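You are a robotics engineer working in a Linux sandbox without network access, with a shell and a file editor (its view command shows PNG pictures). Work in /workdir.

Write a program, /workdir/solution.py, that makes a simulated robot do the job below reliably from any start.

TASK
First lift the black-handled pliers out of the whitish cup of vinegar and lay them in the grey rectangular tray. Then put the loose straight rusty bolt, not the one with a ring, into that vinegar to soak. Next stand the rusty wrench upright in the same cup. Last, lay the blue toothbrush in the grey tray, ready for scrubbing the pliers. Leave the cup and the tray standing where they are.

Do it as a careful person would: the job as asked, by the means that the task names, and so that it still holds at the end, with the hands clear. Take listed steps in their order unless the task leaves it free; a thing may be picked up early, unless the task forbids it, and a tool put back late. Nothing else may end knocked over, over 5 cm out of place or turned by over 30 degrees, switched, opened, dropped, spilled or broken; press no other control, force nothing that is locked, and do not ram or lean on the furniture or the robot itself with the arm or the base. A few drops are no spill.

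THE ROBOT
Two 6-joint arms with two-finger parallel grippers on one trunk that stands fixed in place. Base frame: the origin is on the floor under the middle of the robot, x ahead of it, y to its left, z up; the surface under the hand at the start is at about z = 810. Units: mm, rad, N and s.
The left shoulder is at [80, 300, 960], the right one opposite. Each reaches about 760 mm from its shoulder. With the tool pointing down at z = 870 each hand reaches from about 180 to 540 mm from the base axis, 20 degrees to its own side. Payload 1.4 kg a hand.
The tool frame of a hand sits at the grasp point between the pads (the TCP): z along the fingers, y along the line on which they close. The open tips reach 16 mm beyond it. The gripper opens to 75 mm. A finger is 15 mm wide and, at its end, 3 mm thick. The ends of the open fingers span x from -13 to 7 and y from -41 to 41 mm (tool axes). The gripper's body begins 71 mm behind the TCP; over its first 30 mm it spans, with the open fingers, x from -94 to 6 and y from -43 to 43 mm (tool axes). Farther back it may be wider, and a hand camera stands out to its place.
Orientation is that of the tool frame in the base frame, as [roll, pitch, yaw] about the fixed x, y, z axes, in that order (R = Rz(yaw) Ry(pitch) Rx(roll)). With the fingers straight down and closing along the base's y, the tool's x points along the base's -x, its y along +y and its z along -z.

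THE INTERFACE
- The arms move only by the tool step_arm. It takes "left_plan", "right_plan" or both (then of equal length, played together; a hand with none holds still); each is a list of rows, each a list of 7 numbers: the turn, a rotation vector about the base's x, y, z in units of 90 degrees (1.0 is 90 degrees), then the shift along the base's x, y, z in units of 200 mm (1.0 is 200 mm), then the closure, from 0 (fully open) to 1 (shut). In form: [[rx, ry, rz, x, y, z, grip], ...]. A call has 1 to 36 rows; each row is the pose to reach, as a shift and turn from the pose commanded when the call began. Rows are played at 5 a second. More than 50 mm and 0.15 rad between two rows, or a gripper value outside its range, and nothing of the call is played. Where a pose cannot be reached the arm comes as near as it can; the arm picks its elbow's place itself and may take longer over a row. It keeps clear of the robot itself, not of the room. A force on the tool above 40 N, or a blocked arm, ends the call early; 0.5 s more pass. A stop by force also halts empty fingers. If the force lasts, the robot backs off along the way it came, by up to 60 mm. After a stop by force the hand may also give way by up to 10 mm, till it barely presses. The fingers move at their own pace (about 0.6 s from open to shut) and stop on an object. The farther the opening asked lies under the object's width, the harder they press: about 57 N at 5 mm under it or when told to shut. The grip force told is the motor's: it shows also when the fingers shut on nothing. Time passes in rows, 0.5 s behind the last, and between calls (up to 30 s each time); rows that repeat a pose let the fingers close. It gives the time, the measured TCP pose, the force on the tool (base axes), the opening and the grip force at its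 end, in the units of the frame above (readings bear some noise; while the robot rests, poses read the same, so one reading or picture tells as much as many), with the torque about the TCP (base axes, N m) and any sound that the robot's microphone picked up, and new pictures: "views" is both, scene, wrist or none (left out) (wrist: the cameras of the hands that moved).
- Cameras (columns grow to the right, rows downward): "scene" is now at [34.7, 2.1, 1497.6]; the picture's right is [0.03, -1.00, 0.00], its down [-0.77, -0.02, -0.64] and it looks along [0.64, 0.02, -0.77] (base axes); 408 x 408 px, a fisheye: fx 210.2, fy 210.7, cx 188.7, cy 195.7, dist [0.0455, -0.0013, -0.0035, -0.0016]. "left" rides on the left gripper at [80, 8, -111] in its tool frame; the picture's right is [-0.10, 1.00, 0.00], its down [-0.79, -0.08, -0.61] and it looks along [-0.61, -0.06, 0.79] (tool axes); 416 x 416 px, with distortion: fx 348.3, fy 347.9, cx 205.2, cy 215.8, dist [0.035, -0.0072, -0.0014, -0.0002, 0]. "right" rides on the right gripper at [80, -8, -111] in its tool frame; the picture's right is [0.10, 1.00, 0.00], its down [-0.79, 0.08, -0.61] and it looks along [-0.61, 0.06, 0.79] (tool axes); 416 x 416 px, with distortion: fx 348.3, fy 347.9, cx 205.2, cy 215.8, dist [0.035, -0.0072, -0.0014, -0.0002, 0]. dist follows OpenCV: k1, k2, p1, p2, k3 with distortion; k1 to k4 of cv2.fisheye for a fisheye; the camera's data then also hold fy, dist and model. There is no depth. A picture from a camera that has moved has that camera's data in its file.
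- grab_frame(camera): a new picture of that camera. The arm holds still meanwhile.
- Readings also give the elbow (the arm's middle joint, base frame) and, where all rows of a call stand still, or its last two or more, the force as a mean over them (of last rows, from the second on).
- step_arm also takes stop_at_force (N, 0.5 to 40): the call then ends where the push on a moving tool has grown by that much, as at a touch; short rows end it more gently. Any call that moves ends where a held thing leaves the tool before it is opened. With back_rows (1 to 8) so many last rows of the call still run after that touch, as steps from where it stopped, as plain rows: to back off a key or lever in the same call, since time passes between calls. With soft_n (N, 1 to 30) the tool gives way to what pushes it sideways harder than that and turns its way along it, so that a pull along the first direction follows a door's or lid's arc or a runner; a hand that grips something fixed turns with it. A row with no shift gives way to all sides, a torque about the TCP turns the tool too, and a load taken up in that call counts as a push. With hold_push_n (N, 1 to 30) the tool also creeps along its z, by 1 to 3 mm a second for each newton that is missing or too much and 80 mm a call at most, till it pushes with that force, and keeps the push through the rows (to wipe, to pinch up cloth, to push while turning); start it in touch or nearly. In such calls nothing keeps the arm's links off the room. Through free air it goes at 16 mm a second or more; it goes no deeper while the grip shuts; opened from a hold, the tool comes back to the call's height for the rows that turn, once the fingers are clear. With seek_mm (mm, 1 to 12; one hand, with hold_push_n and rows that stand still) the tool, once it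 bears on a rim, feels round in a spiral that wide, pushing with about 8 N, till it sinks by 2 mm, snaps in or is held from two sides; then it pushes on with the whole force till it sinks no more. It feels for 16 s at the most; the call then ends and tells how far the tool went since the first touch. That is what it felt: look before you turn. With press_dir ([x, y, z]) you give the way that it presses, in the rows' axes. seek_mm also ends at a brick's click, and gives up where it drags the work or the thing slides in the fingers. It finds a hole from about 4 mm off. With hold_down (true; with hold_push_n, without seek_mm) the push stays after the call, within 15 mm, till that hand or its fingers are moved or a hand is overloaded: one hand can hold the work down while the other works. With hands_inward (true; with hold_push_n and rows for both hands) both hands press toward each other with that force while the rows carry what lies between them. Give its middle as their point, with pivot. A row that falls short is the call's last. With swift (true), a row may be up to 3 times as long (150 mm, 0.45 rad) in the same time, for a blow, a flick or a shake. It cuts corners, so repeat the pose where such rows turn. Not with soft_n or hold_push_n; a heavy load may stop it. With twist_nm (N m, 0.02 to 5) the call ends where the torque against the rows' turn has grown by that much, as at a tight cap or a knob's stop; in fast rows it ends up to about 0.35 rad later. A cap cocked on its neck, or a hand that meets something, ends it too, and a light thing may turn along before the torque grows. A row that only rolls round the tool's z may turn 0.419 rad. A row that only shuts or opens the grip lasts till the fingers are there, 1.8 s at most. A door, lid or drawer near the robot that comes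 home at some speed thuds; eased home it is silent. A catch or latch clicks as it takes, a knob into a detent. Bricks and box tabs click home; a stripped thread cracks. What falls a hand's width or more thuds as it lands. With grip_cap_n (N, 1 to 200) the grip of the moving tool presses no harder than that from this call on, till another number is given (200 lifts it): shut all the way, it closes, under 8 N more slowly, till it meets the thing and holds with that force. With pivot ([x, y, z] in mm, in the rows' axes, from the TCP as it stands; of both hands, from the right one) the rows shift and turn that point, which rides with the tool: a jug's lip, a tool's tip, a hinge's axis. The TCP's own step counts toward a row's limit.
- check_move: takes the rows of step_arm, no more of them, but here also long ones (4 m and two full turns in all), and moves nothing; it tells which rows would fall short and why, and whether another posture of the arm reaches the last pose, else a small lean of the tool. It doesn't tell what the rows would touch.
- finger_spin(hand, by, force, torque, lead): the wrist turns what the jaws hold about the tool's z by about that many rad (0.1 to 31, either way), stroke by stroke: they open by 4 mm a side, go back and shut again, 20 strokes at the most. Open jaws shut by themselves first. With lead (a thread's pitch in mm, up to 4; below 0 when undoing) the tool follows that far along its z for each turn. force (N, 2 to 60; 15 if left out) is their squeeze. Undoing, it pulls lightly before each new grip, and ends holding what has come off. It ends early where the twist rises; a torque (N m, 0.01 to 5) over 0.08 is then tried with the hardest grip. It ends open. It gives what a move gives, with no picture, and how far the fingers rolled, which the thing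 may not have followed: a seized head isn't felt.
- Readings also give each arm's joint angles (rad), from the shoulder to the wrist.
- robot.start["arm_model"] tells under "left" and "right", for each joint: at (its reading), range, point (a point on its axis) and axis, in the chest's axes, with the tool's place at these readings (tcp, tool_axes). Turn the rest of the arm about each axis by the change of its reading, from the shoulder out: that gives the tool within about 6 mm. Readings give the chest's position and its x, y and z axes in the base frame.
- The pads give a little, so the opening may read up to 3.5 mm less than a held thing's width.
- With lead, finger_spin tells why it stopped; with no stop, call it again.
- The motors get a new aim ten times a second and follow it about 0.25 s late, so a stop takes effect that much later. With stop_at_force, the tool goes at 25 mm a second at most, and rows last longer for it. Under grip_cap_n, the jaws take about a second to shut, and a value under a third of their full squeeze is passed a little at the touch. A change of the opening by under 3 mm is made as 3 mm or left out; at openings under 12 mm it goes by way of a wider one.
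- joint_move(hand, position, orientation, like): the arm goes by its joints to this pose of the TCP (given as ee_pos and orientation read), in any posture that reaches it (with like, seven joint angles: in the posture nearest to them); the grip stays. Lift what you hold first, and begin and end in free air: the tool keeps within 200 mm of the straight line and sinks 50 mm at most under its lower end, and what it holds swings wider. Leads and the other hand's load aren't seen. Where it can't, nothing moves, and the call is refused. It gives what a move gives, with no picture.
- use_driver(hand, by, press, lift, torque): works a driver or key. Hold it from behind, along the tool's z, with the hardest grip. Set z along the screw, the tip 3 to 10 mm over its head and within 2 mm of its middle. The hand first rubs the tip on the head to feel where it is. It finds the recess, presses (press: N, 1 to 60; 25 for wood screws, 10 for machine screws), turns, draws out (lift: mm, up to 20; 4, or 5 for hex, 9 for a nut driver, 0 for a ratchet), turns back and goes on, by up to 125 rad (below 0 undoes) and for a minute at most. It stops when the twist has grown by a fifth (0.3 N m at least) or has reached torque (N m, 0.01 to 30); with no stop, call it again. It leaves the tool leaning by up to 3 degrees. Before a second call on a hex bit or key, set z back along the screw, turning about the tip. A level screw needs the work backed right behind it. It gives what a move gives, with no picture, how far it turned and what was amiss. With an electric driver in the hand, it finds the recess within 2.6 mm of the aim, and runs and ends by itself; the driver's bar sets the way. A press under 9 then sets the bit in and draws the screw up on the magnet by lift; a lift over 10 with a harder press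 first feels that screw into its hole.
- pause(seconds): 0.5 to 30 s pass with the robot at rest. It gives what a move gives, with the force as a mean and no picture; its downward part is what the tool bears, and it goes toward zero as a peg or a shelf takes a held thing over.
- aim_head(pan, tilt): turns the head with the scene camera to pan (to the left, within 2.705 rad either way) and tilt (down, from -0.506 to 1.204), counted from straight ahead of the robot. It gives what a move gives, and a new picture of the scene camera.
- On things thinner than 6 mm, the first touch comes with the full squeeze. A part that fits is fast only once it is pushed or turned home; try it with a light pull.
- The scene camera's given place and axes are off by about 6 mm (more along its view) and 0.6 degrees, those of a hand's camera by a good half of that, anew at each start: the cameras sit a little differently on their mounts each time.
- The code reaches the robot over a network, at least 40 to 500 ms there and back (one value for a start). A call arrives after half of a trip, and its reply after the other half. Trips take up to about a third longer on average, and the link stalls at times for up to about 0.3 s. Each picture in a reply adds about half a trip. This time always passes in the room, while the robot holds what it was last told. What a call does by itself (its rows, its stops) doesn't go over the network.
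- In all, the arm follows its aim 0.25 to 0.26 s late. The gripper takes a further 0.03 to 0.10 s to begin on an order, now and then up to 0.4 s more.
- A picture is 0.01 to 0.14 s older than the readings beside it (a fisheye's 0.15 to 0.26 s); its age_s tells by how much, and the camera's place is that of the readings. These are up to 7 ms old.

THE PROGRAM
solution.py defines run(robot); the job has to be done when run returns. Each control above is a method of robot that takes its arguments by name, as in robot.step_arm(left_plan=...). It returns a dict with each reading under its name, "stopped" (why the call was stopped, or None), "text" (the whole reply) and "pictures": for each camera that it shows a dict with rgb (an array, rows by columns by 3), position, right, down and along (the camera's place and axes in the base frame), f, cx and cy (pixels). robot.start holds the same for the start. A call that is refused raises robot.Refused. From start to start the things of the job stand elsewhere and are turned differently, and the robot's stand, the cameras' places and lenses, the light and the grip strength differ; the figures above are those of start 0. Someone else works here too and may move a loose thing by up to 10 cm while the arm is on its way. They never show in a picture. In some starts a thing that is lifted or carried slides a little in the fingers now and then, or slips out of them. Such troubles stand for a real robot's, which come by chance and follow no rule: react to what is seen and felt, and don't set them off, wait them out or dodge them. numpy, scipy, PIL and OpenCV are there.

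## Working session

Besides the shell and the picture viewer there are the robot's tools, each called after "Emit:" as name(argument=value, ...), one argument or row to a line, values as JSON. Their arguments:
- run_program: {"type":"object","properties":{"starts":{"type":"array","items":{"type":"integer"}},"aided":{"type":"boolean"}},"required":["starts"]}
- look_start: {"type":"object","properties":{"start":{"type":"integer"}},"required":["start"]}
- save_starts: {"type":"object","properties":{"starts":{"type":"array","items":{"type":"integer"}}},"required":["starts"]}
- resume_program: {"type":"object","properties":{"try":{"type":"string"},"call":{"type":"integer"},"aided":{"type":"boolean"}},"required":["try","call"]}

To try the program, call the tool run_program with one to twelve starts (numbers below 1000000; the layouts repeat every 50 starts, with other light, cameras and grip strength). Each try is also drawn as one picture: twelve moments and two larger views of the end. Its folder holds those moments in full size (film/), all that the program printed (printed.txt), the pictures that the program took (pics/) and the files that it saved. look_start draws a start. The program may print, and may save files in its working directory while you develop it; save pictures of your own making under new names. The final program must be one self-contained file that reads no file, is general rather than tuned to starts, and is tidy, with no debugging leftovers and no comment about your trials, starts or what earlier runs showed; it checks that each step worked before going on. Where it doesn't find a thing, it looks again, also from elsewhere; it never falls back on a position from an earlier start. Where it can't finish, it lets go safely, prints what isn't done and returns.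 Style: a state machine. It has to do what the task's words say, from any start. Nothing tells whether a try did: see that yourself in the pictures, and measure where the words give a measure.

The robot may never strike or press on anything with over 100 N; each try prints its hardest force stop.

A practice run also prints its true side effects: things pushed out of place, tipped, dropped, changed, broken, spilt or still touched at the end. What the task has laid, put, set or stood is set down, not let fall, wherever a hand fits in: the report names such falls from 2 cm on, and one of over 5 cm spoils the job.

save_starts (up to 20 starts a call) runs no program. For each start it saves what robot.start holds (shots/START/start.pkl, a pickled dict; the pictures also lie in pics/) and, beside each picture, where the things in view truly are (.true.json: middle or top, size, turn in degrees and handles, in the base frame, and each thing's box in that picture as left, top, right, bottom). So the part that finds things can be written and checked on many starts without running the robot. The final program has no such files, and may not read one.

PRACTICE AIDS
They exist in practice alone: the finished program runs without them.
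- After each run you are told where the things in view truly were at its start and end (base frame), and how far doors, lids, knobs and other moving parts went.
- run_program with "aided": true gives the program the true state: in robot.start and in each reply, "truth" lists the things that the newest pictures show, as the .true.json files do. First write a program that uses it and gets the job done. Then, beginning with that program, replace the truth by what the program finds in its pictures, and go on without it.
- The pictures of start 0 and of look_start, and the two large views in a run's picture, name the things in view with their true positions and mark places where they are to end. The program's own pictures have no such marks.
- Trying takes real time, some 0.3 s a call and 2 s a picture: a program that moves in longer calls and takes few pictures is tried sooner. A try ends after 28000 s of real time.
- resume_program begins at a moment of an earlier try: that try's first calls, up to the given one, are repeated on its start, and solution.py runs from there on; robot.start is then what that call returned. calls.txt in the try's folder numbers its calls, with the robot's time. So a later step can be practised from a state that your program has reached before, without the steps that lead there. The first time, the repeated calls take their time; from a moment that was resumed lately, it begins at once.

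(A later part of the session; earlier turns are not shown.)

View /tmp/s.png

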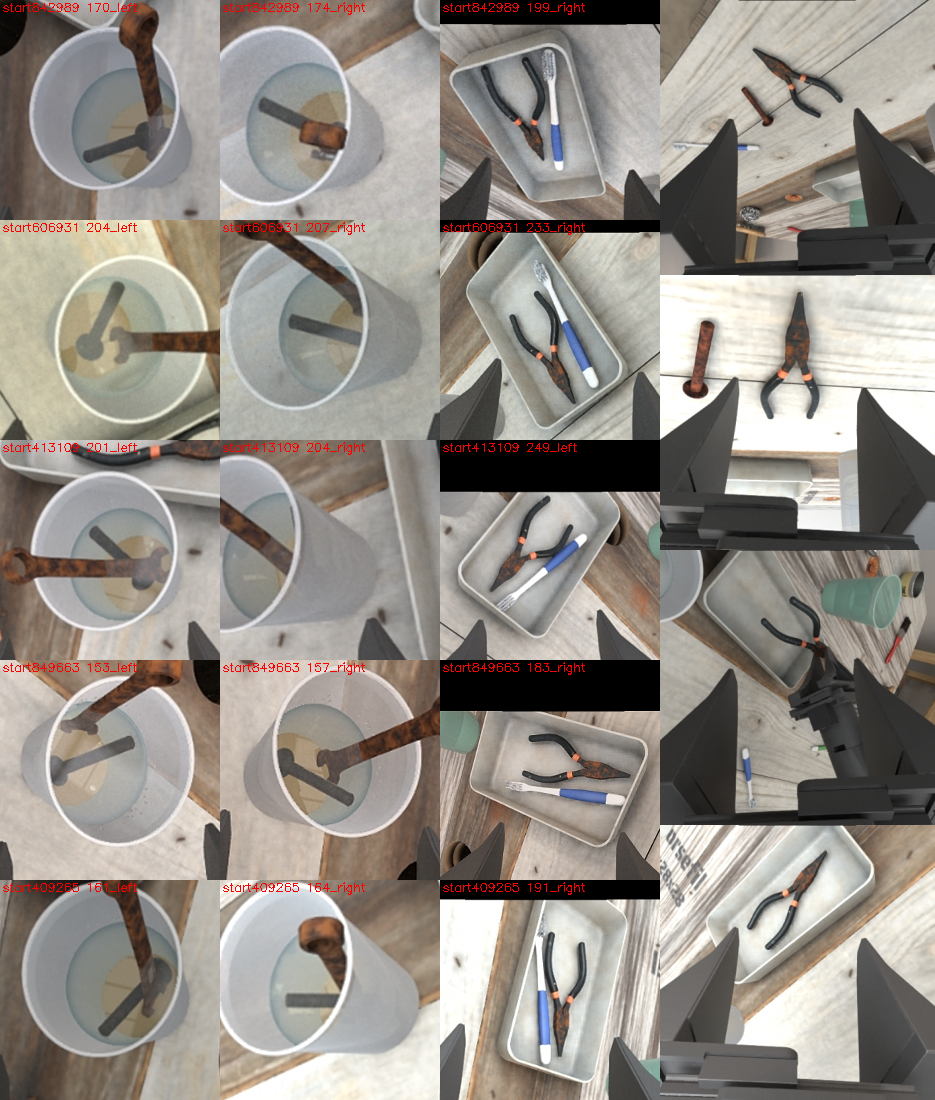

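Emit:
run_program(
  starts=[226729,607576,111590,738730,530685],
  aided=false,
)

```text
start 226729: the program ran to its end; ended at 494 s after 165 calls; force stops 0; side effects: none; picture: runs/044_start226729/film.png
truly, at the start (base frame, mm): long-nose pliers middle [540.0, 54.0, 889.0], turned -155.0 degrees; soaking tray middle [556.0, -207.0, 832.0], turned 84.0 degrees; coach bolt middle [327.0, -167.0, 822.0], turned 26.0 degrees; fish print cup middle [529.0, 60.0, 877.0], turned -90.0 degrees; old wrench middle [386.0, 93.0, 814.0], turned -126.0 degrees; blue toothbrush middle [410.0, -364.0, 818.0], turned -74.0 degrees; eye bolt middle [569.0, 350.0, 814.0], turned -60.0 degrees; pliers handle middle [531.0, 78.0, 893.0], turned to -0.0 degrees (shut 0.0, open 42.0); hinge middle [582.0, 476.0, 813.0], turned -15.0 degrees; green toothbrush middle [590.0, -600.0, 818.0], turned -70.0 degrees; rinse cup middle [759.0, -250.0, 877.0], turned -60.0 degrees; dry leaf scrap middle [727.0, 175.0, 811.0], turned -90.0 degrees; plain cup middle [749.0, 400.0, 877.0], turned -90.0 degrees
truly, at the end (base frame, mm): long-nose pliers middle [555.0, -221.0, 819.0], turned 78.0 degrees; soaking tray middle [556.0, -207.0, 832.0], turned 84.0 degrees; fish print cup middle [528.0, 61.0, 877.0], turned -89.0 degrees; old wrench middle [510.0, 45.0, 895.0], turned 85.0 degrees; blue toothbrush middle [539.0, -193.0, 822.0], turned 68.0 degrees; green toothbrush middle [590.0, -600.0, 818.0], turned -70.0 degrees; hinge middle [582.0, 476.0, 813.0], turned -15.0 degrees; eye bolt middle [569.0, 350.0, 814.0], turned -60.0 degrees
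truly, parts that move: pliers handle turns from 0 (shut) to 42 (open) degrees: -0 at the start, -0 to -0 on the way, -0 at the end; dial turns from 0 (shut) to 355 (open) degrees: 0 at the start, 0 to 0 on the way, 0 at the end
Done: the pliers into the tray.
Done: the bolt into the cup.
Done: the wrench into the cup.
Done: the toothbrush into the tray.

start 607576: the program ran to its end; ended at 534 s after 177 calls; force stops 0; side effects: none; picture: runs/044_start607576/film.png
truly, at the start (base frame, mm): long-nose pliers middle [591.0, 59.0, 889.0], turned -155.0 degrees; soaking tray middle [563.0, -214.0, 832.0], turned 82.0 degrees; coach bolt middle [448.0, -23.0, 822.0], turned 59.0 degrees; fish print cup middle [580.0, 65.0, 877.0], turned -90.0 degrees; old wrench middle [529.0, 224.0, 814.0], turned -91.0 degrees; blue toothbrush middle [369.0, -314.0, 818.0], turned -160.0 degrees; eye bolt middle [620.0, 355.0, 814.0], turned -60.0 degrees; pliers handle middle [582.0, 83.0, 893.0], turned to -0.0 degrees (shut 0.0, open 42.0); green toothbrush middle [590.0, -550.0, 818.0], turned -70.0 degrees; dry leaf scrap middle [727.0, 225.0, 811.0], turned -90.0 degrees; rinse cup middle [810.0, -245.0, 877.0], turned -60.0 degrees; plain cup middle [800.0, 405.0, 877.0], turned -90.0 degrees
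truly, at the end (base frame, mm): long-nose pliers middle [591.0, -234.0, 819.0], turned -95.0 degrees; soaking tray middle [562.0, -214.0, 832.0], turned 82.0 degrees; fish print cup middle [583.0, 63.0, 877.0], turned -95.0 degrees; old wrench middle [606.0, 41.0, 899.0], turned 140.0 degrees; blue toothbrush middle [542.0, -221.0, 822.0], turned 95.0 degrees; green toothbrush middle [590.0, -550.0, 818.0], turned -70.0 degrees
truly, parts that move: pliers handle turns from 0 (shut) to 42 (open) degrees: -0 at the start, -0 to -0 on the way, -0 at the end; dial turns from 0 (shut) to 355 (open) degrees: 0 at the start, 0 to 0 on the way, 0 at the end
Done: the pliers into the tray.
Done: the bolt into the cup.
Trouble in CARRY: the left arm stopped in row 8 (left hand): the held thing left the tool; the commanded pose is now the measured one.
Done: the wrench into the cup.
Done: the toothbrush into the tray.

start 111590: the program ran to its end; ended at 550 s after 182 calls; force stops 0; side effects: none; picture: runs/044_start111590/film.png
truly, at the start (base frame, mm): long-nose pliers middle [591.0, 205.0, 889.0], turned -155.0 degrees; soaking tray middle [619.0, 6.0, 832.0], turned -116.0 degrees; coach bolt middle [405.0, 37.0, 822.0], turned -165.0 degrees; fish print cup middle [580.0, 211.0, 877.0], turned -90.0 degrees; old wrench middle [500.0, 336.0, 814.0], turned 149.0 degrees; soak cup top [580.0, 211.0, 814.0], turned -90.0 degrees; blue toothbrush middle [388.0, -126.0, 818.0], turned -119.0 degrees; pliers handle middle [582.0, 229.0, 893.0], turned to -0.0 degrees (shut 0.0, open 42.0); green toothbrush middle [590.0, -500.0, 818.0], turned -70.0 degrees; eye bolt middle [620.0, 501.0, 814.0], turned -60.0 degrees; steel scourer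 middle [720.0, -500.0, 827.0], turned -90.0 degrees; hinge middle [633.0, 627.0, 813.0], turned -15.0 degrees
truly, at the end (base frame, mm): long-nose pliers middle [644.0, -23.0, 819.0], turned -115.0 degrees; soaking tray middle [619.0, 7.0, 832.0], turned -117.0 degrees; fish print cup middle [579.0, 211.0, 877.0], turned -90.0 degrees; old wrench middle [576.0, 193.0, 894.0], turned 109.0 degrees; blue toothbrush middle [600.0, 3.0, 822.0], turned -101.0 degrees; green toothbrush middle [590.0, -500.0, 818.0], turned -70.0 degrees; eye bolt middle [620.0, 501.0, 814.0], turned -60.0 degrees
truly, parts that move: pliers handle turns from 0 (shut) to 42 (open) degrees: -0 at the start, -0 to -0 on the way, -0 at the end
Done: the pliers into the tray.
Done: the bolt into the cup.
Done: the wrench into the cup.
Done: the toothbrush into the tray.

start 738730: the program ran to its end; ended at 605 s after 236 calls; force stops 0; side effects: none; picture: runs/044_start738730/film.png
truly, at the start (base frame, mm): long-nose pliers middle [670.0, 104.0, 889.0], turned -155.0 degrees; soaking tray middle [539.0, -76.0, 832.0], turned 86.0 degrees; coach bolt middle [400.0, 7.0, 822.0], turned -162.0 degrees; fish print cup middle [659.0, 110.0, 877.0], turned -90.0 degrees; old wrench middle [374.0, 160.0, 814.0], turned -5.0 degrees; soak cup top [659.0, 110.0, 814.0], turned -90.0 degrees; blue toothbrush middle [507.0, -315.0, 818.0], turned -30.0 degrees; green toothbrush middle [590.0, -550.0, 818.0], turned -70.0 degrees; pliers handle middle [661.0, 128.0, 893.0], turned to -0.0 degrees (shut 0.0, open 42.0); dry leaf scrap middle [727.0, 225.0, 811.0], turned -90.0 degrees
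truly, at the end (base frame, mm): long-nose pliers middle [569.0, -98.0, 819.0], turned -91.0 degrees; soaking tray middle [539.0, -74.0, 832.0], turned 87.0 degrees; fish print cup middle [663.0, 109.0, 877.0], turned -89.0 degrees; old wrench middle [659.0, 82.0, 899.0], turned -123.0 degrees; blue toothbrush middle [522.0, -78.0, 822.0], turned 95.0 degrees; green toothbrush middle [590.0, -550.0, 818.0], turned -70.0 degrees
truly, parts that move: pliers handle turns from 0 (shut) to 42 (open) degrees: -0 at the start, -0 to -0 on the way, -0 at the end
Done: the pliers into the tray.
Done: the bolt into the cup.
Trouble in CARRY: the right arm stopped in row 6 (right hand): the held thing left the tool; the commanded pose is now the measured one.
Done: the wrench into the cup.
Trouble in PICK: the right arm stopped in row 7 (right hand): the held thing left the tool; the commanded pose is now the measured one.
Trouble in INSPECT: the left arm stopped in row 1 (right hand): the held thing left the tool; the commanded pose is now the measured one.
Done: the toothbrush into the tray.

start 530685: the program ran to its end; ended at 474 s after 160 calls; force stops 0; side effects: none; picture: runs/044_start530685/film.png
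truly, at the start (base frame, mm): soaking tray middle [673.0, -275.0, 832.0], turned -86.0 degrees; coach bolt middle [464.0, -176.0, 822.0], turned 6.0 degrees; fish print cup middle [630.0, 24.0, 877.0], turned -90.0 degrees; old wrench middle [544.0, 184.0, 814.0], turned 156.0 degrees; blue toothbrush middle [484.0, -422.0, 818.0], turned 33.0 degrees; eye bolt middle [670.0, 314.0, 814.0], turned -60.0 degrees
truly, at the end (base frame, mm): long-nose pliers middle [700.0, -276.0, 819.0], turned -74.0 degrees; soaking tray middle [670.0, -276.0, 832.0], turned -85.0 degrees; fish print cup middle [631.0, 24.0, 877.0], turned -90.0 degrees; old wrench middle [638.0, -5.0, 898.0], turned 95.0 degrees; blue toothbrush middle [654.0, -287.0, 822.0], turned 108.0 degrees; green toothbrush middle [640.0, -550.0, 818.0], turned -70.0 degrees
truly, parts that move: pliers handle turns from 0 (shut) to 42 (open) degrees: -0 at the start, -0 to -0 on the way, 0 at the end; dial turns from 0 (shut) to 355 (open) degrees: 0 at the start, 0 to 0 on the way, 0 at the end
Done: the pliers into the tray.
Done: the bolt into the cup.
Done: the wrench into the cup.
Done: the toothbrush into the tray.
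```

```bash
cd /workdir; python3 dev/verify.py 044_start226729:528,61,556,-207 044_start607576:583,63,562,-214 044_start111590:579,211,619,7 044_start738730:663,109,539,-74 044_start530685:631,24,670,-276; python3 -c "
import cv2; im=cv2.imread('/tmp/s.png'); cv2.imwrite('/tmp/s.png',im[:,440:])"; cmp solution.py runs/044_start530685/solution.py && cmp solution.py runs/043_start409265/solution.py && echo same-as-tested; grep -c "left the tool" runs/04[34]_*/printed.txt | tr '\n' ' '; echo; grep -niE "#.*(trial|start [0-9]|earlier run|debug|todo)" solution.py
```

```text
same-as-tested
runs/043_start409265/printed.txt:0 runs/043_start413109/printed.txt:1 runs/043_start606931/printed.txt:2 runs/043_start842989/printed.txt:0 runs/043_start849663/printed.txt:0 runs/044_start111590/printed.txt:0 runs/044_start226729/printed.txt:0 runs/044_start530685/printed.txt:0 runs/044_start607576/printed.txt:1 runs/044_start738730/printed.txt:3 
```

View /tmp/s.png

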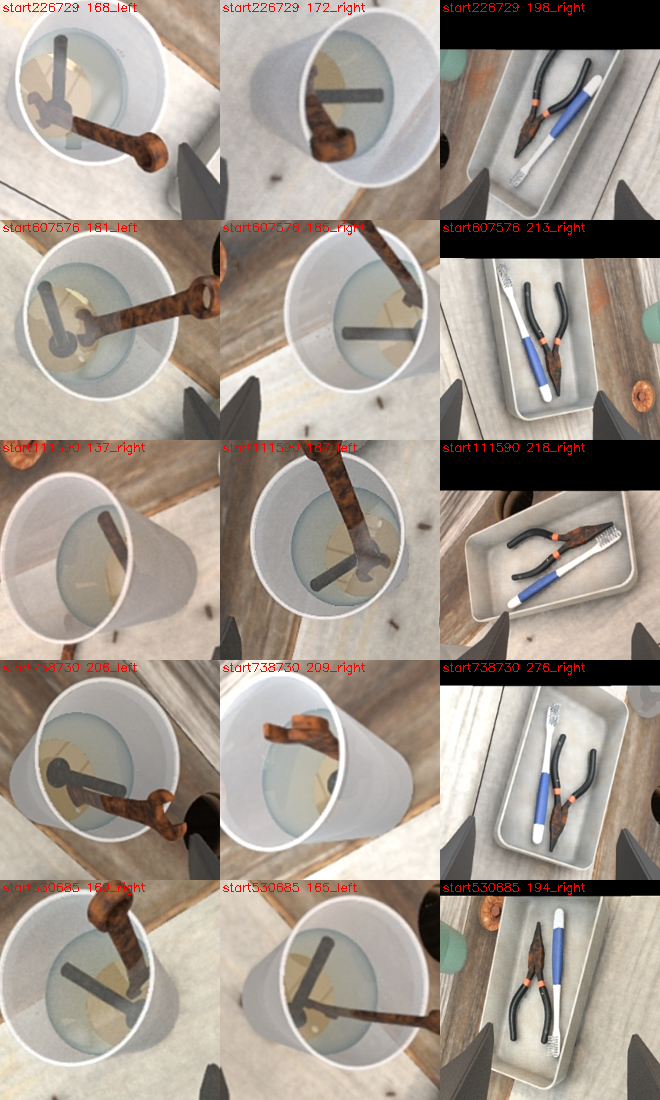

